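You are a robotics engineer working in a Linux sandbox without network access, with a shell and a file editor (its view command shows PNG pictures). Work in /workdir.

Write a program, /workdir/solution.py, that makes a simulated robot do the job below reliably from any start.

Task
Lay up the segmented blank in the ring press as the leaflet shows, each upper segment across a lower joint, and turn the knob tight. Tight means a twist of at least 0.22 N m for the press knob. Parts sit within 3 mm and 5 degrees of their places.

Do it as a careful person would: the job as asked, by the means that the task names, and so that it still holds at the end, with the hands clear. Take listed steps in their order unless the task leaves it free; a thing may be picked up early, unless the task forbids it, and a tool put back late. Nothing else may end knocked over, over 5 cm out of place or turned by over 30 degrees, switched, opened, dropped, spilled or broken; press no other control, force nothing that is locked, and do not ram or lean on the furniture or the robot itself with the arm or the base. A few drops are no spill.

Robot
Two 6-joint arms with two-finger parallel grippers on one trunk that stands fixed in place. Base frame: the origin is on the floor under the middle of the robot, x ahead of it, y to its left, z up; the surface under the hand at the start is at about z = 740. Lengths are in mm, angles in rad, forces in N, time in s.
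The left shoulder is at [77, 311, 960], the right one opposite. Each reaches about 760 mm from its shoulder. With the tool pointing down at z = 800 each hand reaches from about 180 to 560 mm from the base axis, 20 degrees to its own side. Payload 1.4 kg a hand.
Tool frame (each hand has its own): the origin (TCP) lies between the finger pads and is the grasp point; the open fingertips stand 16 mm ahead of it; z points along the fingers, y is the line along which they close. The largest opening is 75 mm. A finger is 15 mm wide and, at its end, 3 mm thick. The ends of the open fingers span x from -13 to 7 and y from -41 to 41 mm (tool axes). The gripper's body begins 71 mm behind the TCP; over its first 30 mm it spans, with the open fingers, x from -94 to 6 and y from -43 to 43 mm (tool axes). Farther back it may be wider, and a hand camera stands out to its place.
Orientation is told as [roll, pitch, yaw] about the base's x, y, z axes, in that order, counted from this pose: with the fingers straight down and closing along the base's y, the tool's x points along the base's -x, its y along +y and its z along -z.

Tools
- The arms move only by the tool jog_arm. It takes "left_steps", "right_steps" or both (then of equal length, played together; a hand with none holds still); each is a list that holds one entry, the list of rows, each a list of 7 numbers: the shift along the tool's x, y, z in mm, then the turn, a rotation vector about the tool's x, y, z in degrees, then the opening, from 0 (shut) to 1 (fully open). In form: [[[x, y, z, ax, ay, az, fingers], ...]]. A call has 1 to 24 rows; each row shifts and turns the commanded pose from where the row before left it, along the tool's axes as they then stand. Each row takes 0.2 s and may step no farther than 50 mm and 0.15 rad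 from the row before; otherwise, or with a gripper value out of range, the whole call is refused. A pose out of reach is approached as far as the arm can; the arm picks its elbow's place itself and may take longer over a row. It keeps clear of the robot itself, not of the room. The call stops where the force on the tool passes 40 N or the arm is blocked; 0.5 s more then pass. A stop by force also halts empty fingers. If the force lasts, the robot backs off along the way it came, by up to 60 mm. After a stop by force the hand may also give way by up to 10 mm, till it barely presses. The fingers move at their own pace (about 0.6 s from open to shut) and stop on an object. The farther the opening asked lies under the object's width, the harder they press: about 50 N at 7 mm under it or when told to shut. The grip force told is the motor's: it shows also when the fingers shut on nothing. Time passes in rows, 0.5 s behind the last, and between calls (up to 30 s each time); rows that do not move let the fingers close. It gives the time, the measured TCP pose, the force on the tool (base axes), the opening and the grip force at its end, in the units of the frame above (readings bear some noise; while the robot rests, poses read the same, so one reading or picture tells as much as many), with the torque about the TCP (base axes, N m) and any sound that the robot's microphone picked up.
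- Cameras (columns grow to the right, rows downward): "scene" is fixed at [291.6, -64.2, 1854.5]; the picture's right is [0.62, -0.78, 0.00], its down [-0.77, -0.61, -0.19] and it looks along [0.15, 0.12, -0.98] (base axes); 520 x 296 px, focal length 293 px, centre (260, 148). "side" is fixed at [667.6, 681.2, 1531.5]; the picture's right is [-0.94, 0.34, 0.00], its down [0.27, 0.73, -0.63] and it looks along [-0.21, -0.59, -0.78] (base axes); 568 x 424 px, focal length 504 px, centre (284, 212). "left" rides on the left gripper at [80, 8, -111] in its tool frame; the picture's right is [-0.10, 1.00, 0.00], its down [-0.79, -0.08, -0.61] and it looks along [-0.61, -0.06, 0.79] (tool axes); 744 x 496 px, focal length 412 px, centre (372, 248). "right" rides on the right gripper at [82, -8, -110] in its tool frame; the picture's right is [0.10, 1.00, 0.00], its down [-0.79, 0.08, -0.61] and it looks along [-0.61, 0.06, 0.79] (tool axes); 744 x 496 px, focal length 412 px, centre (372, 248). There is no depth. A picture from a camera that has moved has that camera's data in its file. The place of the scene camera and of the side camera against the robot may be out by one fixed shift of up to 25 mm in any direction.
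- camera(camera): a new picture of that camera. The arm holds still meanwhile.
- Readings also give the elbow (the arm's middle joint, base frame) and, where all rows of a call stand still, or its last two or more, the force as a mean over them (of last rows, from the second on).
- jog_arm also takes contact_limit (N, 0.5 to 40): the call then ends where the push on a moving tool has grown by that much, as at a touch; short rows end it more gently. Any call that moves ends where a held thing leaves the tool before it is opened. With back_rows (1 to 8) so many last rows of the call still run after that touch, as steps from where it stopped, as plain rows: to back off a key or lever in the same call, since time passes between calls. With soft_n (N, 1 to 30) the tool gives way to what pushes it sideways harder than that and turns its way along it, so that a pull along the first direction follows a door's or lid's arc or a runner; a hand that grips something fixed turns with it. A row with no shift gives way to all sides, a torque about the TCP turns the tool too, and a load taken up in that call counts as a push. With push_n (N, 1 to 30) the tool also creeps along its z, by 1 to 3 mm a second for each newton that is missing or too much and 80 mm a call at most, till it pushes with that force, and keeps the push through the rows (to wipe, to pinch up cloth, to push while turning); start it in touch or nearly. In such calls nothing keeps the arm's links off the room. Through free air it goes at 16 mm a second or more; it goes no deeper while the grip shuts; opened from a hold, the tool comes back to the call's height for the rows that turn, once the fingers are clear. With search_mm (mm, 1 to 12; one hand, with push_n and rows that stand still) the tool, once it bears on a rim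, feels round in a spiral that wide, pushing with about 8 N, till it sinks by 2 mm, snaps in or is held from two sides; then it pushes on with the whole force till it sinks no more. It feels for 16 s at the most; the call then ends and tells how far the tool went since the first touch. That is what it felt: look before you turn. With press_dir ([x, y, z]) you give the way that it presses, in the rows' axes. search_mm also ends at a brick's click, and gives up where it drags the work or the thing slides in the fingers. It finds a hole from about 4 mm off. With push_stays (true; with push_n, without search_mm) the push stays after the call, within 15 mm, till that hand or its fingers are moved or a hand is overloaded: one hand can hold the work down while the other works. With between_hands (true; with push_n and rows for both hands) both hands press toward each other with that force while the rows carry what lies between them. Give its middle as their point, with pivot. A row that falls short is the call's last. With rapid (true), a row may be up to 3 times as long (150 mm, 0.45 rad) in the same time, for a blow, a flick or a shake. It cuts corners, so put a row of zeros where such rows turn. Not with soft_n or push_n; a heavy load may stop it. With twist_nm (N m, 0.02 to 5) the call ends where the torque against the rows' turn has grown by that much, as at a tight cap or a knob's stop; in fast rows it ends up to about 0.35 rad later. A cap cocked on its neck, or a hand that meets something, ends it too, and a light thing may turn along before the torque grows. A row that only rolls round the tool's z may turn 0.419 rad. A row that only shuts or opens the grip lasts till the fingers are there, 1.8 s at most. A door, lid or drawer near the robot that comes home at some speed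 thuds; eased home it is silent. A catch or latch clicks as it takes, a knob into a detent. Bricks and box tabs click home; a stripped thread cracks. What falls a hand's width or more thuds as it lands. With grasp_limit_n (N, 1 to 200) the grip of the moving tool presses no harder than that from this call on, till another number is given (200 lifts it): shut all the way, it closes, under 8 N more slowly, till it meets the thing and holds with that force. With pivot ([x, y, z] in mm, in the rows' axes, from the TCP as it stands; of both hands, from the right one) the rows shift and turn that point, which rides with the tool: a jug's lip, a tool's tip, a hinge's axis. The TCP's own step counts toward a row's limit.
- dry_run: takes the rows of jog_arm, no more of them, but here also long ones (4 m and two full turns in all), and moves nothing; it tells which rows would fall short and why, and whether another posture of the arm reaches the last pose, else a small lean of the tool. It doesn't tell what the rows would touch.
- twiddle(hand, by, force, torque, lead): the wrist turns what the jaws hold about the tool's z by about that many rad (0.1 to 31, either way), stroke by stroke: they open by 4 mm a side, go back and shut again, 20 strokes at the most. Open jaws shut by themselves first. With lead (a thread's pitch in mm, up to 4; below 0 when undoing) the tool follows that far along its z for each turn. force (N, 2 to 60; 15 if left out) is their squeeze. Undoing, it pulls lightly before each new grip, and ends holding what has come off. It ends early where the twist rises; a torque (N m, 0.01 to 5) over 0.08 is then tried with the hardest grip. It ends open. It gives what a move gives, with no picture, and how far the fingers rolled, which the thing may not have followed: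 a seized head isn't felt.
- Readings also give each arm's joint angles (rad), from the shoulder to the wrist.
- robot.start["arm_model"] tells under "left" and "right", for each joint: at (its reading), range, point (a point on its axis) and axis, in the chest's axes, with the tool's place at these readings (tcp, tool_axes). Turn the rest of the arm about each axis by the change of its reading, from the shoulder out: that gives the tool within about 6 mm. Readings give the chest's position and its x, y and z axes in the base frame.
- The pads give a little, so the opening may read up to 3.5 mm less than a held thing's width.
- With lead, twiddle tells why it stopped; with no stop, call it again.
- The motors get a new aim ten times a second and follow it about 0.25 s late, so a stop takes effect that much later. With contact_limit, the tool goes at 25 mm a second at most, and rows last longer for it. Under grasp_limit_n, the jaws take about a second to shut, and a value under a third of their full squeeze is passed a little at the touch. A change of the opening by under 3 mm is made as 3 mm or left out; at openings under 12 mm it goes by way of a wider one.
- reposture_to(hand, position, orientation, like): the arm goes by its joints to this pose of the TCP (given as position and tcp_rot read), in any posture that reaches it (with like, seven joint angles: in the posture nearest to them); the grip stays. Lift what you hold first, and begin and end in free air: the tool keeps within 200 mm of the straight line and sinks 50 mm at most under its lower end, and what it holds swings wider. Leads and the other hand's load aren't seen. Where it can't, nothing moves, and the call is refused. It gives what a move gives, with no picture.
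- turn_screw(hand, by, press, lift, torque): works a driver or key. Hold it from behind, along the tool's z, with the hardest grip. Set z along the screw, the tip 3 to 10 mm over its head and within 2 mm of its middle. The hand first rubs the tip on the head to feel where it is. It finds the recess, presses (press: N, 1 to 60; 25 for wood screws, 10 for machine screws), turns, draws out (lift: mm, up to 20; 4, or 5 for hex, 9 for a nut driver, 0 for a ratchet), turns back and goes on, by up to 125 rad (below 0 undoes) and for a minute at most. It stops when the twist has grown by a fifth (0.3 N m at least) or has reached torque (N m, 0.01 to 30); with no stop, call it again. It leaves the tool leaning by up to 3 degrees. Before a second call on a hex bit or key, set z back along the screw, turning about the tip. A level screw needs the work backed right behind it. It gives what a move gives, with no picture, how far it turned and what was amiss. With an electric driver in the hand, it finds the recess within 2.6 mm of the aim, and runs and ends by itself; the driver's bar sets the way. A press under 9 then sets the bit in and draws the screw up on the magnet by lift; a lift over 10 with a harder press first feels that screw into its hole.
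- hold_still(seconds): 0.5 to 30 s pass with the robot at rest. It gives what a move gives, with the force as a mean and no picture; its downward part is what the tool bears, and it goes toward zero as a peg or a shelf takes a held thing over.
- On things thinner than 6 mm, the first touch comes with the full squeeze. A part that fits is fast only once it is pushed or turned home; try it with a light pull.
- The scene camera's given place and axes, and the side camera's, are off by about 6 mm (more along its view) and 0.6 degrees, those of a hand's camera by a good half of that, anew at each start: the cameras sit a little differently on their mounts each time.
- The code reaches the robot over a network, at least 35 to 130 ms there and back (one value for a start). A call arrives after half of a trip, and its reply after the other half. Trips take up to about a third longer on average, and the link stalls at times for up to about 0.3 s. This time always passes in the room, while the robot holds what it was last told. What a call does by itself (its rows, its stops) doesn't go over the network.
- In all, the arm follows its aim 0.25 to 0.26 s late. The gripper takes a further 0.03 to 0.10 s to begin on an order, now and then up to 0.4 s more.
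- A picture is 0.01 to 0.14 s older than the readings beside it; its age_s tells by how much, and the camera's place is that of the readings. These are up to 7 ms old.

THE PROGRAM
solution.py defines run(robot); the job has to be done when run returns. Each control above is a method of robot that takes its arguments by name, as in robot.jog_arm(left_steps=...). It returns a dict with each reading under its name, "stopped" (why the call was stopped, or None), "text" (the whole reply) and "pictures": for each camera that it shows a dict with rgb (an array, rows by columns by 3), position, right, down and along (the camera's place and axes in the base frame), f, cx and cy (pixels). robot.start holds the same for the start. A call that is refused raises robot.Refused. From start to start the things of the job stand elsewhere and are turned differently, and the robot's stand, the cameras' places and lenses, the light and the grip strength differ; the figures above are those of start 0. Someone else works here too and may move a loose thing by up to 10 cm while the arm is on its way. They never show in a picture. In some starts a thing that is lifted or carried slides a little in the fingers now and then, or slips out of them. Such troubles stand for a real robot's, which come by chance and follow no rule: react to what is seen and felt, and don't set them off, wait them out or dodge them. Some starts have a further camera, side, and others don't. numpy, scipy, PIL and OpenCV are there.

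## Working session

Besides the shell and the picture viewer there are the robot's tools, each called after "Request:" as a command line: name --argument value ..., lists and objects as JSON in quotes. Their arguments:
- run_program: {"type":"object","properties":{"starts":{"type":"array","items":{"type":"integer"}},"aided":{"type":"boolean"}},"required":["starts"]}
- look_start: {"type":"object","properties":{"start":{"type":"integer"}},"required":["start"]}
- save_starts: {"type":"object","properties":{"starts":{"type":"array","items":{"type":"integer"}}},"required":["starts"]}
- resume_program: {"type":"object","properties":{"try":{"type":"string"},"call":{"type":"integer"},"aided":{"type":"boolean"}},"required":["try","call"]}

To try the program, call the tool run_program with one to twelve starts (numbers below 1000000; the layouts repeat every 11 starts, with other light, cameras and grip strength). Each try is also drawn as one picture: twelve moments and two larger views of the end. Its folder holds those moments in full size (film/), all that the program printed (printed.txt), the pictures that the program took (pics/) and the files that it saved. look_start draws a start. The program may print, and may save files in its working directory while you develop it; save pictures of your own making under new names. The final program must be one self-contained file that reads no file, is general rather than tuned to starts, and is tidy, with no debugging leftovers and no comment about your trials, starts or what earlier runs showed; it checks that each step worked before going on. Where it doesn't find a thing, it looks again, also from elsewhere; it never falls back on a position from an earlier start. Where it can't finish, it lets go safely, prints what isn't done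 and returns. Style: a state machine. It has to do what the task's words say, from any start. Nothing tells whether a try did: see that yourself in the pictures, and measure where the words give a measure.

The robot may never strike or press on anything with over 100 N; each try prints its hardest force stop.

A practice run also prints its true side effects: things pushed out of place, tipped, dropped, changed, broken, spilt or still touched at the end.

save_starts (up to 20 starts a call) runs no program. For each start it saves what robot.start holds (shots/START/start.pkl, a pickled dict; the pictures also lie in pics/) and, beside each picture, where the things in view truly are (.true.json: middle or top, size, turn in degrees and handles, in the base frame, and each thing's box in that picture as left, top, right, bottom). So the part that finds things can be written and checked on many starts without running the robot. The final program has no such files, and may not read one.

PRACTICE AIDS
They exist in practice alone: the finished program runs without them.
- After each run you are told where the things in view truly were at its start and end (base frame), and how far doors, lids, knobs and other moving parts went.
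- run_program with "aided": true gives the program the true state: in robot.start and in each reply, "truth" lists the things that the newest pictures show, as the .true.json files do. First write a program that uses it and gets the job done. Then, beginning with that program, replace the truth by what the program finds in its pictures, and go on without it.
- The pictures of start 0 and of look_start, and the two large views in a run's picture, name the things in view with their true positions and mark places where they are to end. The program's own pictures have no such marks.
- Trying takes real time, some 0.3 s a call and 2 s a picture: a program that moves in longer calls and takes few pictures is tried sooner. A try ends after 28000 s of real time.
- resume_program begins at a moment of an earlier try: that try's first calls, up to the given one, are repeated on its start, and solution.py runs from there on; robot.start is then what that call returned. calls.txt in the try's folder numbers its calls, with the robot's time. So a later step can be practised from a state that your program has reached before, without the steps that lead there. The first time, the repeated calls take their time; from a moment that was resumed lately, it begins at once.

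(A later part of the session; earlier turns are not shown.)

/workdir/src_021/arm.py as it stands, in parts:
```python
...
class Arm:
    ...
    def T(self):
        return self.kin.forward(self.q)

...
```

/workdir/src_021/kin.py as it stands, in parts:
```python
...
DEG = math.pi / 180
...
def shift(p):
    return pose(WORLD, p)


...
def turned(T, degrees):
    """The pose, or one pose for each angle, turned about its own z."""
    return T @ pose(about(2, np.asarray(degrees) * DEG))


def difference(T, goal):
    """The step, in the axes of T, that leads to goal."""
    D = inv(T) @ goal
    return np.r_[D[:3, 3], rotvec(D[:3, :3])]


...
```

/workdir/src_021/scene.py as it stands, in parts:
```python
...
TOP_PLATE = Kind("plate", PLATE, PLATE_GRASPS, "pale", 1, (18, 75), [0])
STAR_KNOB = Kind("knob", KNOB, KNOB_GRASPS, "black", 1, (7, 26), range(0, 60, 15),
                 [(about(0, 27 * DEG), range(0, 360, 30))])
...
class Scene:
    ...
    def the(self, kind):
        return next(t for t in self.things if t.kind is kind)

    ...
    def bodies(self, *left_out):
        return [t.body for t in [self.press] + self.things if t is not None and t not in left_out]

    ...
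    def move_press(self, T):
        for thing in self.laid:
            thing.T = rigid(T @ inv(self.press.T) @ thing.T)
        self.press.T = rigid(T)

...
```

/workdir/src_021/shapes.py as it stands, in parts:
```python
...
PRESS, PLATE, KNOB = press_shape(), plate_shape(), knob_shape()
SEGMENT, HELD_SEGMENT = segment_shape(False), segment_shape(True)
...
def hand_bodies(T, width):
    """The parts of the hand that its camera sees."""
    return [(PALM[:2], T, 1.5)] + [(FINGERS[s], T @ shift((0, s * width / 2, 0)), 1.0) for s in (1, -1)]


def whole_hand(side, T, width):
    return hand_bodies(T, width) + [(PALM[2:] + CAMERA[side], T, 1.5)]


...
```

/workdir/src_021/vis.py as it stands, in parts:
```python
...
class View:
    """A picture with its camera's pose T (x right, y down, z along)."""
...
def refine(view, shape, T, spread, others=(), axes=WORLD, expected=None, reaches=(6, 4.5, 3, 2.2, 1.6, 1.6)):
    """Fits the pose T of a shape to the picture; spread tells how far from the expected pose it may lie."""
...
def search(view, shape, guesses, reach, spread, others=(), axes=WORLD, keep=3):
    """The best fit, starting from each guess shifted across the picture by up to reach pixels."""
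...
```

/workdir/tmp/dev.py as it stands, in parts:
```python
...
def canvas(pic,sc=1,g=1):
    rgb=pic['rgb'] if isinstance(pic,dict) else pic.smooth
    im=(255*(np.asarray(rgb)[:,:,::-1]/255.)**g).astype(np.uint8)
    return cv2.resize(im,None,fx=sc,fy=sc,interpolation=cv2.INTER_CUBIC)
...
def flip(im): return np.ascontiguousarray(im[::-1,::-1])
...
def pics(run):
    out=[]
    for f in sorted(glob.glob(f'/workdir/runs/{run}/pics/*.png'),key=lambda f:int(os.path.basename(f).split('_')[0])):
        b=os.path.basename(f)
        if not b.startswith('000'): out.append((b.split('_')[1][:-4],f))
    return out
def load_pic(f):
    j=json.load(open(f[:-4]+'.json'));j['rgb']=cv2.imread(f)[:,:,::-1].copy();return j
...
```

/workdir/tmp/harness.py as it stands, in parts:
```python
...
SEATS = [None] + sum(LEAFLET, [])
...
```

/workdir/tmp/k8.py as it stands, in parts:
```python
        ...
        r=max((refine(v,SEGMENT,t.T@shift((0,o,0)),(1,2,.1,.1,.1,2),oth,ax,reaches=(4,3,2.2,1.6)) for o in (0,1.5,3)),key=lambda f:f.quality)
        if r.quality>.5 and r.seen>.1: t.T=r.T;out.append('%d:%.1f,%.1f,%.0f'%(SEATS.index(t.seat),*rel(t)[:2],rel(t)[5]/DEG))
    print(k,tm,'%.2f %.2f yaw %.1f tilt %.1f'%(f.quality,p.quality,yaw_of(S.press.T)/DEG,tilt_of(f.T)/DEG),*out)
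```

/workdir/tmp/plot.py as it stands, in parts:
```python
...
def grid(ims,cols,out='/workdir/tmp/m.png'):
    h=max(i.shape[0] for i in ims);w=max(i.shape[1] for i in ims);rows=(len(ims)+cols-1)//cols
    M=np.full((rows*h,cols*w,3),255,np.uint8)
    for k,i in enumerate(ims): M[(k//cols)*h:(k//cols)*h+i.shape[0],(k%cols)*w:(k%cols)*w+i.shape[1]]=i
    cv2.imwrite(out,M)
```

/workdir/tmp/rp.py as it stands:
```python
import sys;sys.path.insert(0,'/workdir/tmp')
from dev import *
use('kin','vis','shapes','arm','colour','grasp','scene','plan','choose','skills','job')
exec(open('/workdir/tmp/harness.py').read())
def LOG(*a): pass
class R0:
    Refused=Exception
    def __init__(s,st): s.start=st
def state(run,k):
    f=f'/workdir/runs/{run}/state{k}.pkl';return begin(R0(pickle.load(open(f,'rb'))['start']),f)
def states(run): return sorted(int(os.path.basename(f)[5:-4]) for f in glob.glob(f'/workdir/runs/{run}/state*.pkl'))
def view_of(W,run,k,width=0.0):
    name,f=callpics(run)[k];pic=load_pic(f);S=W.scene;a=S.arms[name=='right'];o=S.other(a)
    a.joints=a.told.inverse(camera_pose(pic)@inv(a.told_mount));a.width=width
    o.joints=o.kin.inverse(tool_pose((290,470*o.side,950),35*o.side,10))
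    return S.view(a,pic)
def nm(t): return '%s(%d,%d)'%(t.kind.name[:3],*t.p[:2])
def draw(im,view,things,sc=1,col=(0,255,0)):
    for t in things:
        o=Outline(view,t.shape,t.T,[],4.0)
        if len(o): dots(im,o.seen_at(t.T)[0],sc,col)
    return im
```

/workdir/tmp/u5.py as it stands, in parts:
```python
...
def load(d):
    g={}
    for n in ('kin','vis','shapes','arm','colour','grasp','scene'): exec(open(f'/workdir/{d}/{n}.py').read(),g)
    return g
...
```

```bash
cd /workdir && for s in 31 30 26 27 33 34; do echo "== $s"; grep -E "SHOT|oops" runs/022_start$s/log.txt | cut -c1-130; done; cat runs/022_start*/log.txt | grep TRIAL | awk '{n[$4]++; if ($0~/SHOT/) s[$4]++} END {for (k in n) print k, n[k], s[k]+0}'
```

```text
== 31
[62 124s] TRIAL plain 6.65 26.90 55.70 1.40 [  99.    99.    99.  5672.3 5672.3 5672.3] SHOT
[159 234s] oops the left arm stopped: stopped in row 3 (left hand): the held thing left the tool; the commanded pose is now the me
[214 291s] oops the left arm stopped: stopped in row 3 (left hand): the held thing left the tool; the commanded pose is now the me
[271 352s] oops the right arm stopped: stopped in row 3 (right hand): the held thing left the tool; the commanded pose is now the 
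[303 390s] oops the left arm stopped: stopped in row 3 (left hand): the held thing left the tool; the commanded pose is now the me
== 30
[63 125s] oops the left arm stopped: stopped in row 3 (left hand): the held thing left the tool; the commanded pose is now the mea
[94 158s] oops the left arm stopped: stopped in row 3 (left hand): the held thing left the tool; the commanded pose is now the mea
[148 212s] oops the left arm stopped: stopped in row 3 (left hand): the held thing left the tool; the commanded pose is now the me
[153 222s] oops the padauk segment is not where it was
[183 254s] oops the right arm stopped: stopped in row 3 (right hand): the held thing left the tool; the commanded pose is now the 
[214 293s] oops the left arm stopped: stopped in row 3 (left hand): the held thing left the tool; the commanded pose is now the me
[244 327s] oops the left arm stopped: stopped in row 3 (left hand): the held thing left the tool; the commanded pose is now the me
[304 394s] oops the right arm stopped: stopped in row 3 (right hand): the held thing left the tool; the commanded pose is now the 
[336 429s] oops the right arm stopped: stopped in row 3 (right hand): the held thing left the tool; the commanded pose is now the 
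[369 468s] oops the right arm stopped: stopped in row 3 (right hand): the held thing left the tool; the commanded pose is now the 
== 26
[87 142s] oops the left arm stopped: stopped in row 3 (left hand): the held thing left the tool; the commanded pose is now the mea
[118 177s] oops the left arm stopped: stopped in row 3 (left hand): the held thing left the tool; the commanded pose is now the me
[150 213s] oops the left arm stopped: stopped in row 3 (left hand): the held thing left the tool; the commanded pose is now the me
[181 246s] oops the left arm stopped: stopped in row 3 (left hand): the held thing left the tool; the commanded pose is now the me
[217 285s] oops the left arm stopped: stopped in row 3 (left hand): the held thing left the tool; the commanded pose is now the me
[382 461s] oops the right arm stopped: stopped in row 3 (right hand): the held thing left the tool; the commanded pose is now the 
== 27
[173 237s] oops the walnut segment is not where it was
[189 258s] oops the left arm stopped: stopped in row 3 (left hand): the held thing left the tool; the commanded pose is now the me
[303 378s] oops the left arm stopped: stopped in row 3 (left hand): the held thing left the tool; the commanded pose is now the me
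[363 444s] oops the right arm stopped: stopped in row 3 (right hand): the held thing left the tool; the commanded pose is now the 
== 33
[95 173s] oops the right arm stopped: stopped in row 3 (right hand): the held thing left the tool; the commanded pose is now the m
[150 233s] oops the right arm stopped: stopped in row 3 (right hand): the held thing left the tool; the commanded pose is now the 
[275 382s] oops the right arm stopped: stopped in row 3 (right hand): the held thing left the tool; the commanded pose is now the 
[331 446s] TRIAL plain 5.31 27.30 49.90 2.00 [ 7.   4.8  4.8 -1.2 -0.9  0.8] SHOT
== 34
[62 124s] oops the right arm stopped: stopped in row 3 (right hand): the held thing left the tool; the commanded pose is now the m
[122 190s] oops the left arm stopped: stopped in row 3 (left hand): the held thing left the tool; the commanded pose is now the me
[154 225s] oops the left arm stopped: stopped in row 3 (left hand): the held thing left the tool; the commanded pose is now the me
[188 264s] oops the left arm stopped: stopped in row 3 (left hand): the held thing left the tool; the commanded pose is now the me
[221 303s] oops the right arm stopped: stopped in row 3 (right hand): the held thing left the tool; the commanded pose is now the 
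[251 338s] oops the left arm stopped: stopped in row 3 (left hand): the held thing left the tool; the commanded pose is now the me
[307 395s] oops the left arm stopped: stopped in row 3 (left hand): the held thing left the tool; the commanded pose is now the me
[335 425s] oops the left arm stopped: stopped in row 3 (left hand): the held thing left the tool; the commanded pose is now the me
[368 466s] oops the right arm stopped: stopped in row 3 (right hand): the held thing left the tool; the commanded pose is now the 
light 32 0
lim15 61 0
lim4 61 0
plain 67 2
loose 61 0
```

```bash
cd /workdir && sed -n '/NEW/,$p' runs/022_start30/log.txt | head -60 | cut -c1-140; sed -n 56,66p runs/022_start30/calls.txt
```

```text
[48 104s] NEW maple segment [559. 213. 758.] left 5 20
[52 112s] refit q0.95 s1.00 d[ 1.7 -0.2 -0.1 -0.  -0.2  0.3]
[55 116s] at grasp [ 0.6 -0.3  0.  -0.6 -0.1  0.3]
[57 118s] refit q0.82 s1.00 d[-0.  -1.1 -0.3 -0.1 -0.2 -0.1]
[60 121s] refit q0.85 s1.00 d[-0.1  0.5 -0.1 -0.   0.   0.5]
[60 121s] TRIAL plain 4.16 27.00 55.60 1.90 [-0.1 -3.7 -0.  -0.   0.   0.5] 
[62 123s] refit q0.82 s1.00 d[-0.1  0.3  0.1  0.  -0.   0. ]
[63 125s] oops the left arm stopped: stopped in row 3 (left hand): the held thing left the tool; the commanded pose is now the measured one
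[64 127s] NEW walnut segment [350. 311. 752.] left 4 10
[67 132s] refit q0.80 s1.00 d[ 0.3 -1.3 -1.3  0.6  0.2  0.1]
[71 138s] at grasp [ 2.1  0.5  2.1 -0.   0.6  0.3]
[73 139s] refit q0.90 s1.00 d[-0.4 -0.5 -0.1 -0.1 -0.1  0. ]
[76 142s] refit q0.91 s1.00 d[ 0.2 -0.5  0.   0.  -0.   0.6]
[76 142s] TRIAL lim4 5.67 29.00 0.00 1.50 [ 0.2 -6.1  0.1  0.  -0.   0.6] 
[78 143s] refit q0.89 s1.00 d[-0.2 -0.7 -0.4  0.1 -0.1 -0.1]
[81 146s] refit q0.93 s1.00 d[-0.3  0.1 -0.   0.   0.1 -0.1]
[81 146s] TRIAL lim15 -5.13 29.00 0.20 1.50 [-0.3  5.2 -0.   0.   0.1 -0.1] 
[83 147s] refit q0.91 s1.00 d[ 0.6  0.9 -0.1 -0.1  0.   0.1]
[86 149s] refit q0.93 s1.00 d[-0.7 -0.1  0.  -0.1 -0.  -4.1]
[86 149s] TRIAL loose 6.69 29.60 0.00 1.40 [-0.7 -6.8  0.1 -0.1 -0.  -4.1] 
[88 151s] refit q0.93 s1.00 d[-0.3 -0.   0.   0.2  0.  -0. ]
[91 154s] refit q0.94 s1.00 d[-0.  -0.1  0.  -0.1 -0.   0.7]
[91 154s] TRIAL plain -4.21 27.00 56.20 1.50 [-0.1  4.1  0.  -0.1 -0.   0.7] 
[93 156s] refit q0.91 s1.00 d[-0.  -0.   0.1 -0.2 -0.  -0. ]
[94 158s] oops the left arm stopped: stopped in row 3 (left hand): the held thing left the tool; the commanded pose is now the measured one
[95 160s] NEW walnut segment [345.  94. 752.] left 14 10
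[98 166s] refit q0.95 s1.00 d[-1.2  1.3 -0.8  0.1 -0.7 -0.1]
[100 169s] at grasp [-0.6  1.6 -1.3  0.3 -0.3 -0.2]
[102 170s] refit q0.93 s1.00 d[ 0.3 -0.6 -0.3  0.   0.2  0.3]
[105 173s] refit q0.95 s1.00 d[-0.1  0.7 -0.   0.1 -0.1 -0.6]
[105 173s] TRIAL lim4 6.17 29.10 0.10 1.50 [ 0.   6.9  0.   0.1 -0.1 -0.6] 
[107 175s] refit q0.95 s1.00 d[-0.  -0.3  0.1 -0.1 -0.   0. ]
[110 177s] refit q0.95 s1.00 d[-0.   0.3  0.  -0.  -0.  -0.2]
[110 177s] TRIAL lim15 -3.57 28.30 0.00 1.40 [-0.1 -3.3  0.  -0.  -0.  -0.2] 
[112 179s] refit q0.95 s1.00 d[-0.2  0.1 -0.  -0.   0.1  0.1]
[115 182s] refit q0.95 s1.00 d[-0.2 -0.2 -0.   0.1 -0.   1. ]
[115 182s] TRIAL loose 4.63 29.60 0.10 1.40 [-0.2  4.5  0.1  0.1 -0.   1. ] 
[117 184s] refit q0.94 s1.00 d[ 0.3 -0.3 -0.1 -0.1 -0.1  0.1]
[120 186s] refit q0.95 s1.00 d[ 0.1  0.2  0.   0.   0.  -1. ]
[120 186s] TRIAL plain -4.05 27.00 56.00 1.40 [ 0.  -3.8  0.   0.   0.  -1. ] 
[122 188s] refit q0.94 s1.00 d[-0.3  0.  -0.2  0.1  0.1  0.1]
[125 191s] refit q0.95 s1.00 d[ 0.   0.  -0.1 -0.1 -0.   0.2]
[125 191s] TRIAL light 5.10 27.40 54.00 1.90 [-0.   5.1 -0.  -0.1 -0.   0.2] 
[127 193s] refit q0.94 s1.00 d[ 0.2 -0.8  0.3 -0.1  0.   0.1]
[130 196s] refit q0.95 s1.00 d[-0.2  0.3  0.1  0.1  0.  -0.5]
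[130 196s] TRIAL lim4 -3.53 28.20 0.10 1.50 [-0.2 -3.2  0.1  0.1  0.  -0.5] 
[132 197s] refit q0.94 s1.00 d[-0.1  0.3 -0.3 -0.1  0.  -0. ]
[135 200s] refit q0.95 s1.00 d[ 0.1  0.  -0.   0.1 -0.   0.2]
[135 200s] TRIAL lim15 4.53 29.30 0.10 1.40 [ 0.1  4.6  0.   0.1 -0.   0.2] 
[137 202s] refit q0.95 s1.00 d[ 0.3 -0.8  0.1 -0.  -0.   0.1]
[140 204s] refit q0.95 s1.00 d[-0.2  1.  -0.  -0.   0.  -0.8]
[140 204s] TRIAL loose -3.79 29.80 0.00 1.40 [-0.2 -2.8 -0.  -0.   0.  -0.8] 
[142 206s] refit q0.95 s1.00 d[-0.2  0.1  0.   0.1  0.  -0. ]
[145 208s] refit q0.95 s1.00 d[ 0.2  0.1 -0.1  0.  -0.   0.4]
[145 208s] TRIAL plain 4.37 27.00 56.20 1.40 [ 0.1  4.4 -0.   0.  -0.   0.4] 
[147 210s] refit q0.95 s1.00 d[-0.  -0.  -0.  -0.1  0.   0.1]
[148 212s] oops the left arm stopped: stopped in row 3 (left hand): the held thing left the tool; the commanded pose is now the measured one
[149 214s] NEW padauk segment [ 540. -408.  759.] right 5 20
[153 222s] refit q0.12 s0.94 d[20.1 10.1  3.2 -6.3  1.1  0.1]
[153 222s] oops the padauk segment is not where it was
56 117.9 s jog_arm
57 118.0 s camera
58 119.8 s jog_arm
59 121.0 s jog_arm
60 121.1 s camera
61 122.9 s jog_arm
62 122.9 s camera
63 124.7 s jog_arm
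64 126.7 s jog_arm
65 131.1 s jog_arm
66 131.9 s reposture_to
```

```bash
cd /workdir && sed -n '/NEW/,$p' runs/022_start31/log.txt | head -14 | cut -c1-140; cat tmp/k7.py; grep -B12 -A8 "draw in" runs/021_start31/log.txt | cut -c1-120 | sed -n 10,45p
```

```text
[48 103s] NEW walnut segment [416. 277. 760.] left 4 10
[52 113s] refit q0.76 s1.00 d[ 5.3  1.7 -1.1  0.1  3.4  0.1]
[54 115s] refit q0.79 s1.00 d[ 0.5 -0.1  0.1  0.5  0.2  0. ]
[56 118s] at grasp [ 1.1 -0.2  0.9  0.2  0.2 -0.2]
[59 121s] refit q0.74 s1.00 d[-0.9  0.5  0.1 -1.  -0.2 -0. ]
[62 124s] refit q0.48 s1.00 d[-2.  -2.  -0.6  2.5  0.3 -0.8]
[62 124s] TRIAL plain 6.65 26.90 55.70 1.40 [  99.    99.    99.  5672.3 5672.3 5672.3] SHOT
[63 126s] NEW padauk segment [ 529. -345.  759.] right 4 10
[67 137s] refit q0.79 s1.00 d[-6.1 -2.9 -1.1  0.1  1.  -0.3]
[69 139s] refit q0.79 s1.00 d[-0.4  0.1 -0.1 -0.2  0.  -0. ]
[71 143s] at grasp [ 0.3  0.  -0.5  0.5  0.3 -0.2]
[73 144s] refit q0.85 s1.00 d[-0.3  0.  -0.   0.2 -0.  -0.1]
[76 147s] refit q0.86 s1.00 d[ 0.5 -0.3  0.1 -0.1  0.   0.9]
[76 147s] TRIAL light -4.15 27.80 5.50 1.40 [ 0.5  3.8  0.1 -0.1  0.   0.9] 
from rp import *
import sys
run=sys.argv[1];ims=[];cp=callpics(run)
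for k in map(int,sys.argv[2].split(',')):
    k=min(cp,key=lambda c:abs(c-k));im=flip(canvas(load_pic(cp[k][1]),1,.8))[170:496,90:654];cv2.putText(im,str(k),(4,16),0,.6,(0,255,255),2);ims.append(im)
grid(ims,3)
[528 898s] held q0.83 s0.53 d[-0.1  0.   0.  -0.   0.2  0.1]
[528 898s] press q0.73 s0.17 d[-0.9  0.7  0.2 -0.2  0.2 -0. ]
[528 898s] landed [-0.6 -0.1 -0.2 -0.5  0.8  0.1]
[529 900s] draw in [0.2, -7.2, 0.5, 0.2, -0.2, -0.1]
[531 902s] press q0.73 s0.15 d[-0.3 -0.1  0.1  0.  -0.   0.1]
[531 902s] draw in [-0.5, -0.9, 0.4, 0.7, -0.2, 0.0]
[532 903s] TROUBLE the right arm stopped: stopped in row 3 (right hand): the held thing left the tool; the commanded pos
[532 903s] state recover
[533 906s] state look_again
[536 909s] press q0.83 s0.56 d[-0.6 -2.1 -1.  -0.6  0.2 -0.1]
[536 909s] state choose
[536 909s] saved 536
[536 909s] state search
[539 914s] SEARCH ['padauk segment']
--
[590 1010s] state lay_segment
[594 1019s] held q0.85 s0.78 d[-0.1 -0.  -0.1 -0.   0.   0.1]
[594 1019s] press q0.75 s0.14 d[-0.4 -0.2 -0.7 -0.2 -0.2  0.2]
[596 1021s] held q0.85 s0.56 d[-0.1 -0.  -0.1 -0.1  0.   0.1]
[596 1021s] press q0.77 s0.16 d[-0.5  1.   0.2 -0.1 -0.  -0.1]
[596 1021s] hold [-1.7  4.4  4.3  0.2 -0.4 -0.2] [1.8, -3.6, 0.6, -0.3, 0.5, 0.1]
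[599 1025s] held q0.88 s0.51 d[-0.2  0.  -0.1  0.   0.1  0. ]
[599 1025s] press q0.81 s0.15 d[ 0.2 -0.4 -0.7 -0.   0.3 -0. ]
[599 1025s] hold [-0.2 -1.8  4.4 -1.2 -0.5  1. ] [-0.7, 0.2, 0.5, 0.4, 0.5, -0.6]
[601 1026s] held q0.80 s0.52 d[ 0.3  0.   0.1  0.1 -0.2 -0.1]
[601 1026s] press q0.79 s0.15 d[ 0.5 -0.6 -0.2  0.   0.  -0.1]
[601 1026s] landed [ 0.7 -0.6  0.4 -0.7 -0.8  0.9]
[602 1027s] draw in [-0.1, -6.2, 0.4, 0.3, 0.2, -0.8]
[605 1030s] press q0.83 s0.16 d[-0.3  0.3  0.8  0.3 -0.1 -0. ]
[605 1030s] draw in [-0.1, -0.2, 0.5, 0.5, 0.2, -0.1]
[606 1032s] TROUBLE the right arm stopped: stopped in row 3 (right hand): the held thing left the tool; the commanded po
[606 1032s] state recover
[607 1034s] state look_again
[610 1039s] press q0.84 s0.48 d[-0.4  1.1  0.3  0.2 -0.   0.1]
[610 1039s] state choose
[610 1039s] saved 610
```

```bash
cd /workdir && grep -E "KNOB|STROKE|PROBE|TWIST|\] W |hold|SOUND" runs/023_start28/log.txt | cut -c1-170; ls runs/023_start28/pics | head -3
```

```text
[692 1106s] hold [-1.6 -0.1  3.3  0.1  0.3  0.1] [2.2, -0.6, 0.7, -0.3, -0.3, -0.0]
[695 1109s] hold [ 0.7 -0.7  4.6 -1.1 -0.6  1.8] [-0.3, -0.4, -0.0, 0.4, 0.3, -0.2]
[696 1110s] KNOB [ 1.4  0.7 -1.6 -0.4 -0.8  1.9]
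[697 1115s] KNOB [  1.7  -0.2  -3.9  -0.4  -0.6 -57.9]
[698 1117s] KNOB rise [0.1 0.1 1. ]
[700 1120s] STROKES left 33 30 120
[716 1198s] W 6 49.80 0.20
[723 1204s] W 6 47.90 0.00
[730 1210s] W 6 47.70 0.10
[737 1216s] W 6 47.70 0.00
[743 1221s] W 200 35.30 58.70
[749 1226s] W 200 35.70 59.20
[755 1230s] W 200 35.50 59.10
[761 1235s] W 200 35.70 58.20
[768 1246s] STROKE 6 36 [  0.8   0.2   4.7   0.1  -0.2 -28.6] 1 36.50 121 [-0.7 -1.7 -1.7] [-0. -0. -2.] [506.3  57.2] [9. 2. 9.]
[777 1260s] STROKE 6 36 [   0.9    0.4    4.2    0.3   -0.1 -150.8] -1 48.30 119 [-0.8  0.1 -5.4] [ 0.4  0.7 -2. ] [505.7  55.6] [8. 7. 4.]
[786 1274s] STROKE 6 36 [ 0.7  0.3  3.8 -0.2 -0.2 91.1] 1 48.30 121 [-1.6  1.2 -4.4] [ 1.   0.7 -2. ] [505.9  56.1] [8. 5. 2.]
[796 1289s] STROKE 6 36 [  0.8   0.3   3.4   0.1  -0.2 -30.2] 0 48.50 120 [ 0.7  2.3 -6.6] [ 2.1 -0.  -2. ] [505.6  55.9] [12.  9. -1.]
[806 1305s] STROKE 200 36 [   0.8    0.3    3.     0.3   -0.1 -149. ] 1 35.50 121 [ 2.   1.5 -0.4] [ 1.9 -1.4 -2. ] [505.9  56.2] [-17. -32.   2.]
[816 1320s] STROKE 200 36 [ 0.6  0.6  2.5 -0.2 -0.2 89.4] -1 35.30 119 [ 0.  -1.2 -0.5] [ 0.9 -2.3 -2. ] [508.8  60.3] [-22. -20.  -1.]
[826 1336s] STROKE 200 36 [  0.5   0.8   2.2   0.1  -0.2 -29.9] 0 35.50 120 [-1.1 -2.8 -1. ] [ 0.2 -3.  -2. ] [510.9  62.9] [-28. -34.   2.]
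[836 1353s] STROKE 200 36 [   0.5    0.9    1.8    0.3   -0.1 -149.4] 1 35.30 120 [-1.3 -3.1 -1.5] [-0.4 -3.6 -2. ] [511.4  62.9] [-29.  -8.   4.]
[846 1375s] STROKE 6 18 [ 0.5  0.9  1.4 -0.2 -0.2 90.8] 1 46.40 120 [-2.2 -2.  -5.7] [-1.1 -4.  -2. ] [512.2  63.3] [13.  0. 10.]
[856 1396s] STROKE 6 18 [  0.6   1.    0.8   0.1  -0.2 -29.5] 0 48.60 119 [-2.8 -1.2 -6.4] [-1.5 -5.2 -2. ] [512.4  63.3] [ 7. 12.  9.]
[867 1418s] STROKE 6 18 [   0.4    1.     0.5    0.3   -0.1 -148.1] 2 48.30 121 [-1.6 -2.3 -6. ] [-1.6 -6.9 -2. ] [512.6  63.5] [2. 4. 8.]
[876 1437s] STROKE 6 18 [ 0.5  0.9  0.  -0.2 -0.2 90.8] 1 48.30 119 [-1.8 -2.1 -6.6] [-2.4 -7.9 -2. ] [512.3  63.3] [18. 16. 10.]
[884 1452s] STROKE 12 36 [  0.5   0.9  -0.4   0.1  -0.2 -29.1] 1 49.20 120 [-1.3 -0.3 -6. ] [-3. -9. -2.] [511.7  62.6] [15. 11.  7.]
[891 1467s] STROKE 12 36 [   0.2    0.8   -0.7    0.3   -0.1 -147.4] 3 49.20 121 [-2.7 -0.1 -5.5] [-3.8 -9.  -2. ] [511.9  62.3] [13. 12. -5.]
[899 1484s] STROKE 12 36 [ 0.5  0.9 -1.2 -0.2 -0.2 90.4] 0 46.40 119 [-1.4 -2.4 -6.6] [-3.6 -9.  -2. ] [511.7  62.6] [ 7. 15.  9.]
[905 1493s] TWIST the left arm stopped: stopped in row 5 (left hand): the torque grew by the amount asked; the commanded pose is now the measured one [  9.  -6. -10.]
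[905 1493s] STROKE 12 36 [  0.1   0.8  -1.3   0.1  -0.2 -26.9] 3 49.20 17 [-2.3 -0.4 -6.3] [-4.3 -9.  -2. ] [511.5  62.3] [  9.  -6. -10.]
[920 1506s] PROBE 0 [  0.2   0.9  -1.4   0.1  -0.2 -41.3] 0.3:8/0 1.5:7/0 3.4:9/0 4.5:8/0 6.3:6/0 7.6:11/0 9.0:7/0 10.6:5/0 12.2:9/0
[936 1523s] PROBE 12 [  0.2   0.8  -1.4   0.1  -0.2 -41.3] 0.4:10/1 1.3:16/1 2.4:19/0 3.5:32/0 4.7:37/1 5.9:42/0 7.2:45/1 8.6:49/1 9.9:45/0
[951 1540s] PROBE 200 [  0.2   0.8  -1.4   0.1  -0.2 -45.7] 0.0:15/1 0.2:37/1 1.8:51/1 3.5:50/1 4.6:52/1 6.1:52/1 7.5:53/1 8.9:55/1 10.1:56/1
[955 1546s] PROBE end [  0.1   0.8  -1.4   0.1  -0.2 -56.4]
1002_left.json
1002_left.png
1014_right.json
```

```bash
cd /workdir && cat > tmp/k9.py <<'EOF'
from rp import *
import sys
run=sys.argv[1];sh=pickle.load(open(f'/workdir/runs/{run}/shots.pkl','rb'))
W=state(run,max(k for k in states(run) if k<sh[0]['n']));S=W.scene;plate=S.the(TOP_PLATE);knob=S.the(STAR_KNOB)
files=sorted(glob.glob(f'/workdir/runs/{run}/pics/*.png'),key=lambda f:int(os.path.basename(f).split('_')[0]))
oth='right' if sh[0]['side']>0 else 'left';files=[f for f in files if f.endswith(oth+'.png')];files=files[len(files)-len(sh):]
ups=sorted([t for t in S.laid if t.seat.layer==1],key=lambda t:SEATS.index(t.seat))
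def rel(t): return difference(S.press.T@t.seat.T,t.T)
P0=None;ims=[]
for i,(s,f) in enumerate(zip(sh,files)):
    pic=load_pic(f);v=View(pic,s['cam'],whole_hand(s['side'],s['T'],s['width'])+hand_bodies(s['oT'],s['ow']))
    p=search(v,PRESS,list(turned(S.press.T,(0,-3,-8))),10,(5,5,3,1.5,1.5,5),S.bodies(S.press))
    S.move_press(p.T);P0=p.T if P0 is None else P0
    out=[]
    for t in ups:
        o=S.bodies(t);ax=(S.press.T@t.seat.T)[:3,:3]
        r=max((refine(v,SEGMENT,t.T@shift((0,d,0)),(1,2,.1,.1,.1,2),o,ax,reaches=(4,3,2.2,1.6)) for d in (0,1.5,3)),key=lambda f:f.quality)
        if r.quality>.5 and r.seen>.1: t.T=r.T;out.append('%d:%.1f,%.1f'%(SEATS.index(t.seat),*rel(t)[:2]))
    d=difference(P0,p.T);d[3:]/=DEG
    print(s['n'],s['tag'].replace('stroke','s'),'%.2f'%p.quality,d,*out)
    if i in (0,len(sh)//2,len(sh)-1):
        im=canvas(pic,2,.8);draw(im,v,ups+[S.press],2);ims.append(flip(im)[150:850,400:1100])
grid(ims,3)
EOF
cd tmp && python3 k9.py 023_start28 | cut -c1-140
```

```text
708 begin 0.87 [0. 0. 0. 0. 0. 0.] 11:-0.2,1.5 12:-0.7,0.4 14:-0.1,0.5 15:0.1,0.9
710 still 0.88 [ 0.1 -0.1 -0.2  0.   0.   0. ] 11:-0.1,1.5 12:-0.7,0.4 14:-0.2,0.6 15:-0.1,0.8
712 still 0.87 [ 0.1 -0.1 -0.1 -0.   0.   0. ] 11:-0.3,1.4 12:-0.7,0.4 14:-0.2,0.6 15:-0.3,0.8
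716 closed 6 0.87 [ 0.1 -0.1 -0.1 -0.   0.1  0. ] 11:-0.3,1.5 12:-0.7,0.4 14:-0.3,0.6 15:-0.3,0.8
718 opened 6 0.87 [ 0.1 -0.1 -0.2 -0.   0.1 -0. ] 11:-0.3,1.4 12:-0.7,0.4 14:-0.3,0.6 15:-0.4,0.8
723 closed 6 0.87 [ 0.1 -0.1 -0.2 -0.   0.1 -0. ] 11:-0.3,1.4 12:-0.8,0.3 14:-0.4,0.6 15:-0.4,0.8
725 opened 6 0.89 [ 0.1 -0.1 -0.1 -0.   0.1  0. ] 11:-0.3,1.4 12:-0.7,0.3 14:-0.4,0.6 15:-0.4,0.8
730 closed 6 0.88 [ 0.2 -0.1 -0.2  0.   0.   0. ] 11:-0.2,1.4 12:-0.7,0.3 14:-0.4,0.6 15:-0.3,0.8
732 opened 6 0.88 [ 0.1 -0.2 -0.1 -0.   0.1 -0. ] 11:-0.3,1.4 12:-0.7,0.3 14:-0.5,0.5 15:-0.4,0.8
737 closed 6 0.87 [ 0.2 -0.1 -0.2 -0.   0.1  0. ] 11:-0.2,1.4 12:-0.7,0.3 14:-0.5,0.6 15:-0.4,0.8
739 opened 6 0.88 [ 0.1 -0.1 -0.2 -0.   0.1  0. ] 11:-0.2,1.4 12:-0.8,0.3 14:-0.5,0.5 15:-0.2,0.8
743 closed 200 0.87 [ 0.3 -0.5 -0.1 -0.   0.1 -0. ] 11:-0.0,1.4 12:-0.7,0.3 14:-0.5,0.5 15:-0.3,0.8
745 opened 200 0.88 [ 0.3 -0.4 -0.1  0.   0.1  0. ] 11:0.0,1.4 12:-0.8,0.3 14:-0.5,0.5 15:-0.2,0.7
749 closed 200 0.88 [ 0.1 -0.2 -0.2 -0.   0.1 -0.1] 11:0.0,1.4 12:-0.8,0.2 14:-0.5,0.5 15:-0.2,0.7
751 opened 200 0.86 [ 0.1 -0.2 -0.2 -0.   0.1 -0.1] 11:-0.0,1.3 12:-0.8,0.2 14:-0.5,0.5 15:-0.2,0.7
755 closed 200 0.88 [ 0.3 -0.4 -0.2 -0.   0.  -0.1] 11:0.0,1.3 12:-0.6,0.1 14:-0.5,0.4 15:-0.3,0.6
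757 opened 200 0.89 [ 0.3 -0.4 -0.2 -0.   0.  -0.1] 11:0.0,1.3 12:-0.6,0.1 14:-0.5,0.4 15:-0.3,0.6
761 closed 200 0.87 [ 0.1  0.  -0.2 -0.   0.  -0.1] 11:0.2,1.3 12:-0.6,0.1 14:-0.4,0.6 15:-0.0,0.6
763 opened 200 0.88 [ 0.  -0.  -0.2 -0.   0.1 -0.2] 11:0.2,1.3 12:-0.7,0.1 14:-0.4,0.6 15:-0.0,0.6
766 s 6 36 closed 0.89 [-0.  -0.1 -0.2 -0.1  0.1 -0.2] 11:0.1,1.3 12:-0.7,0.1 14:-0.4,0.6 15:-0.1,0.6
769 s 6 36 turned 0.86 [ 0.  -0.1 -0.2 -0.1  0.1 -0.2] 11:0.1,1.4 12:-0.5,0.1 14:-0.4,0.7 15:-0.1,0.6
771 s 6 36 opened 0.87 [ 0.1 -0.  -0.2 -0.1  0.1 -0.2] 11:0.1,1.3 12:-0.5,0.1 14:-0.3,0.6 15:-0.1,0.6
775 s 6 36 closed 0.87 [ 0.1 -0.  -0.2 -0.   0.  -0.2] 11:0.2,1.3 12:-0.6,0.1 14:-0.3,0.6 15:0.0,0.5
778 s 6 36 turned 0.86 [ 0.   0.  -0.2 -0.1  0.1 -0.2] 11:0.1,1.3 12:-0.6,0.0 14:-0.2,0.6 15:-0.2,0.6
780 s 6 36 opened 0.87 [ 0.  -0.  -0.2 -0.1  0.1 -0.2] 11:0.1,1.3 12:-0.5,0.1 14:-0.2,0.6 15:-0.0,0.6
784 s 6 36 closed 0.87 [ 0.1  0.  -0.2 -0.   0.  -0.2] 11:0.1,1.2 12:-0.5,0.0 14:-0.2,0.6 15:-0.1,0.5
787 s 6 36 turned 0.86 [ 0.   0.1 -0.2 -0.1  0.1 -0.3] 11:0.0,1.3 12:-0.4,0.1 14:-0.1,0.6 15:-0.2,0.6
789 s 6 36 opened 0.87 [-0.   0.  -0.2 -0.1  0.1 -0.3] 11:-0.0,1.3 12:-0.5,0.1 14:0.0,0.5 15:-0.0,0.6
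794 s 6 36 closed 0.87 [ 0.1  0.1 -0.2 -0.   0.  -0.3] 11:-0.0,1.2 12:-0.6,0.0 14:0.1,0.5 15:-0.1,0.6
797 s 6 36 turned 0.86 [ 0.1  0.1 -0.2 -0.1  0.1 -0.3] 11:-0.0,1.2 12:-0.5,0.1 14:0.1,0.6 15:-0.1,0.6
799 s 6 36 opened 0.86 [ 0.2  0.1 -0.3 -0.1  0.1 -0.3] 11:0.0,1.2 12:-0.5,0.0 14:0.2,0.6 15:-0.1,0.6
804 s 200 36 closed 0.88 [ 0.3  0.1 -0.2 -0.   0.  -0.3] 11:0.1,1.2 12:-0.5,0.1 14:0.3,0.5 15:-0.2,0.5
807 s 200 36 turned 0.86 [ 2.9  4.4  0.6  0.3  0.4 -3.6] 11:0.2,1.1 12:-0.3,0.1 14:0.3,0.5 15:-0.4,0.6
809 s 200 36 opened 0.87 [ 2.9  4.4 -0.2 -0.1  0.1 -3.6] 11:-0.1,1.1 12:-0.3,0.2 14:0.3,0.2 15:-0.3,0.6
814 s 200 36 closed 0.88 [ 2.9  4.4 -0.2 -0.   0.  -3.6] 11:-0.1,1.0 12:-0.3,0.1 14:0.4,0.2 15:-0.4,0.6
817 s 200 36 turned 0.88 [ 4.7  6.9  0.5  0.3  0.4 -5.6] 11:0.0,0.9 12:-0.3,0.3 14:0.4,-0.6 15:-0.6,0.6
819 s 200 36 opened 0.88 [ 4.7  6.8 -0.2 -0.1  0.1 -5.6] 11:-0.2,1.0 12:-0.3,0.1 14:0.3,-0.7 15:-0.6,0.7
824 s 200 36 closed 0.88 [ 4.8  6.8 -0.3 -0.   0.  -5.6] 11:-0.2,0.9 12:-0.2,0.2 14:0.3,-0.7 15:-0.7,0.6
827 s 200 36 turned 0.87 [ 5.6  7.5  0.2  0.1  0.3 -6.5] 11:-0.3,0.9 12:-0.3,0.3 14:0.3,-0.7 15:-0.7,0.7
829 s 200 36 opened 0.87 [ 5.5  7.3 -0.2 -0.1  0.1 -6.6] 11:-0.5,0.9 12:-0.4,0.2 14:0.3,-0.7 15:-0.6,0.8
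834 s 200 36 closed 0.89 [ 5.7  7.3 -0.2 -0.1  0.  -6.7] 11:-0.5,0.8 12:-0.5,0.3 14:0.2,-0.8 15:-0.6,0.7
837 s 200 36 turned 0.89 [ 6.   7.2 -0.3 -0.1  0.1 -7.3] 11:-0.5,0.9 12:-0.6,0.3 14:0.1,-0.9 15:-0.7,0.8
839 s 200 36 opened 0.88 [ 6.   7.3 -0.3 -0.1  0.1 -7.3] 11:-0.4,0.8 12:-0.7,0.2 14:0.1,-0.9 15:-0.7,0.7
844 s 6 18 closed 0.88 [ 6.   7.3 -0.3 -0.   0.  -7.3] 11:-0.4,0.7 12:-0.7,0.2 14:-0.0,-0.8 15:-0.7,0.6
847 s 6 18 turned 0.88 [ 6.   7.3 -0.3 -0.1  0.  -7.3] 11:-0.6,0.8 12:-0.7,0.3 14:-0.1,-0.9 15:-0.7,0.7
849 s 6 18 opened 0.87 [ 6.   7.3 -0.4 -0.1  0.1 -7.3] 11:-0.6,0.8 12:-0.8,0.3 14:-0.2,-0.9 15:-0.7,0.6
854 s 6 18 closed 0.89 [ 6.1  7.3 -0.3 -0.  -0.  -7.3] 11:-0.6,0.7 12:-0.8,0.3 14:-0.4,-0.9 15:-0.8,0.6
857 s 6 18 turned 0.87 [ 5.9  7.3 -0.3 -0.1  0.  -7.3] 11:-2.0,1.3 12:-0.9,0.3 14:-0.7,-0.9 15:-1.0,1.1
859 s 6 18 opened 0.87 [ 5.9  7.2 -0.3 -0.1  0.1 -7.4] 11:-2.3,1.4 12:-1.0,0.3 14:-1.0,-0.9 15:-1.0,1.1
865 s 6 18 closed 0.88 [ 5.9  7.2 -0.3 -0.1  0.  -7.4] 11:-2.4,1.4 12:-0.9,0.3 14:-1.1,-0.8 15:-1.1,1.1
868 s 6 18 turned 0.88 [ 5.8  7.1 -0.2 -0.1  0.  -7.4] 11:-3.5,2.1 12:-1.0,0.4 14:-1.3,0.3 15:-1.6,1.8
870 s 6 18 opened 0.87 [ 5.8  7.  -0.2 -0.1  0.1 -7.4] 11:-3.6,2.2 12:-0.9,0.3 15:-1.7,1.8
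874 s 6 18 closed 0.87 [ 5.9  7.1 -0.3 -0.1  0.  -7.4] 11:-3.6,2.1 12:-0.9,0.3 15:-1.7,1.7
877 s 6 18 turned 0.88 [ 5.8  7.  -0.3 -0.1  0.  -7.5] 11:-4.7,3.0 12:-0.9,0.3 14:-1.0,0.8 15:-2.2,3.0
879 s 6 18 opened 0.88 [ 5.8  7.  -0.3 -0.1  0.  -7.5] 11:-4.9,3.1 12:-1.0,0.3 14:-0.8,0.9 15:-2.3,3.1
886 s 12 36 opened 0.87 [ 5.7  6.8 -0.3 -0.1  0.1 -7.5] 11:-5.8,3.6 12:-1.0,0.3 14:-0.7,1.0 15:-2.6,3.8
893 s 12 36 opened 0.88 [ 5.6  6.9 -0.3 -0.1  0.1 -7.6] 11:-6.6,4.2 12:-0.9,0.4 14:-0.8,1.5 15:-2.8,4.4
901 s 12 36 opened 0.89 [ 5.4  6.5 -0.3 -0.1  0.1 -7.9] 11:-7.1,4.5 12:-0.9,0.3 14:-0.8,1.8 15:-3.0,4.7
906 s 12 36 turned 0.88 [ 5.   6.8 -0.2  0.  -0.1 -8.2] 11:-7.0,4.3 12:-0.8,0.4 14:-0.6,1.5 15:-2.9,4.6
908 s 12 36 opened 0.88 [ 5.   6.7 -0.2 -0.  -0.  -8.3] 11:-7.0,4.4 12:-0.7,0.4 14:-0.6,1.4 15:-2.9,4.7
921 probe 0 0.88 [ 5.   6.7 -0.2 -0.  -0.  -8.3] 11:-7.0,4.4 12:-0.6,0.4 14:-0.6,1.6 15:-2.9,4.7
937 probe 12 0.86 [ 5.3  7.  -0.2  0.  -0.1 -8.4] 11:-7.0,4.3 12:-0.6,0.3 14:-0.7,1.6 15:-2.9,4.6
952 probe 200 0.86 [  4.5   8.2  -0.2  -0.   -0.1 -11.4] 11:-6.8,4.4 12:-0.7,0.4 14:-0.7,1.0 15:-3.0,4.6
```

View /workdir/tmp/m.png

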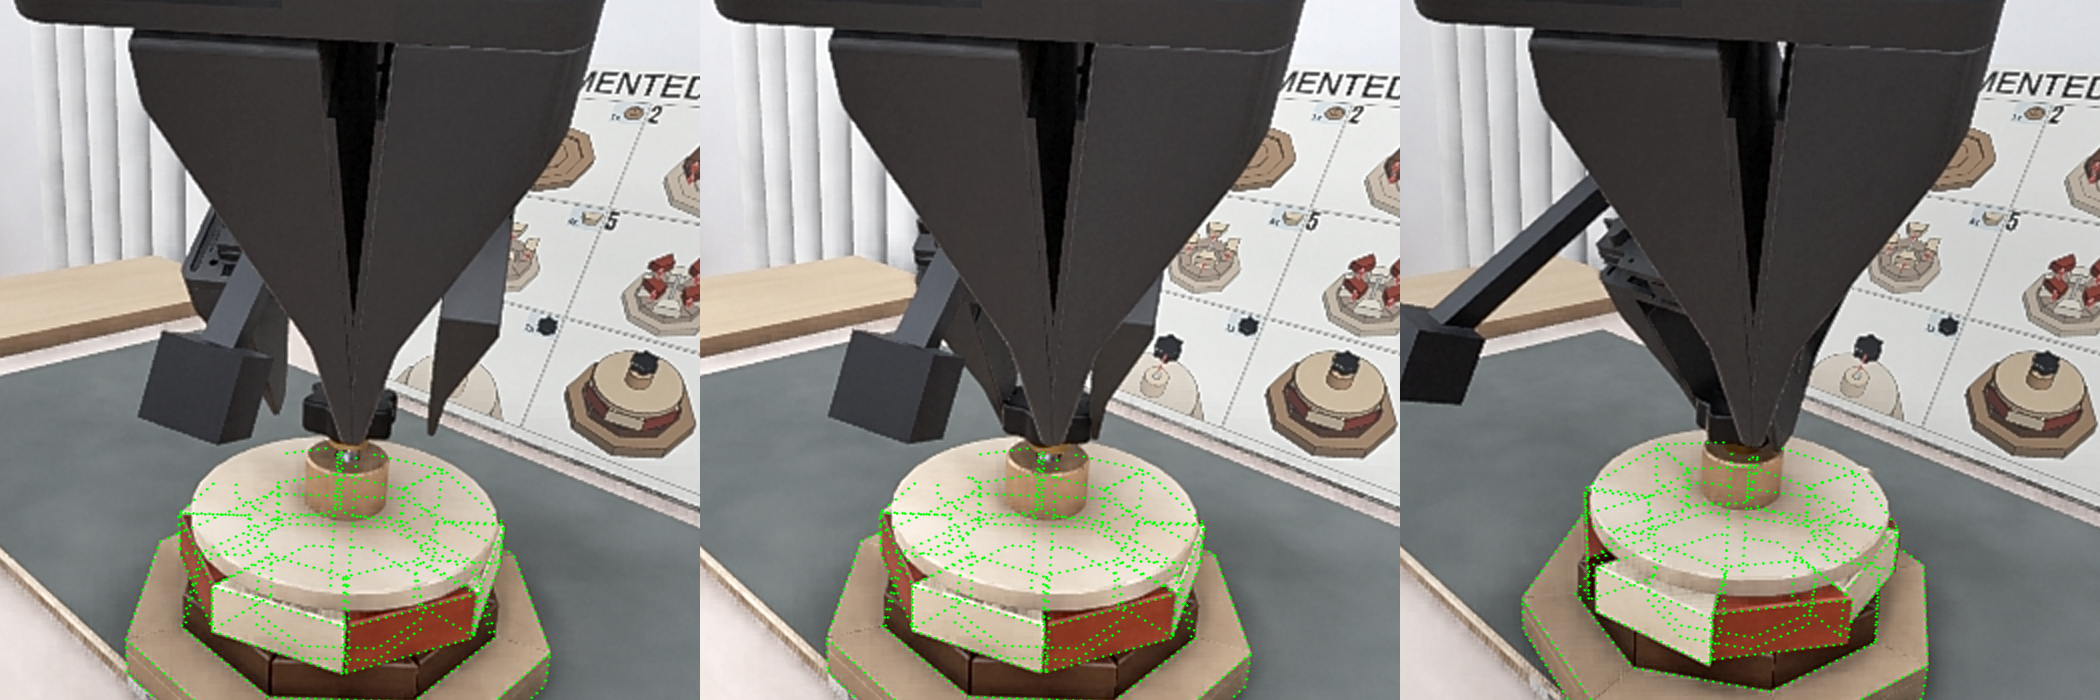

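```bash
cd /workdir && cat > tmp/k10.py <<'EOF'
from rp import *
import sys
run=sys.argv[1];sh=pickle.load(open(f'/workdir/runs/{run}/shots.pkl','rb'))
files=sorted(glob.glob(f'/workdir/runs/{run}/pics/*.png'),key=lambda f:int(os.path.basename(f).split('_')[0]))
oth='right' if sh[0]['side']>0 else 'left';files=[f for f in files if f.endswith(oth+'.png')];files=files[len(files)-len(sh):]
x0,y0,x1,y1=map(int,sys.argv[3].split(','));ims=[]
for s,f in zip(sh,files):
    if str(s['n']) in sys.argv[2].split(','):
        im=flip(canvas(load_pic(f),1,.8))[y0:y1,x0:x1];im=cv2.resize(im,None,fx=4,fy=4,interpolation=cv2.INTER_CUBIC);cv2.putText(im,f"{s['n']} {s['tag'][-6:]}",(4,16),0,.6,(0,255,255),2);ims.append(im)
grid(ims,4)
EOF
cd tmp && python3 k10.py 023_start28 799,839,847,854,857,859,868,877,886,901,906,952 320,255,440,345
```

```text
(no output)
```

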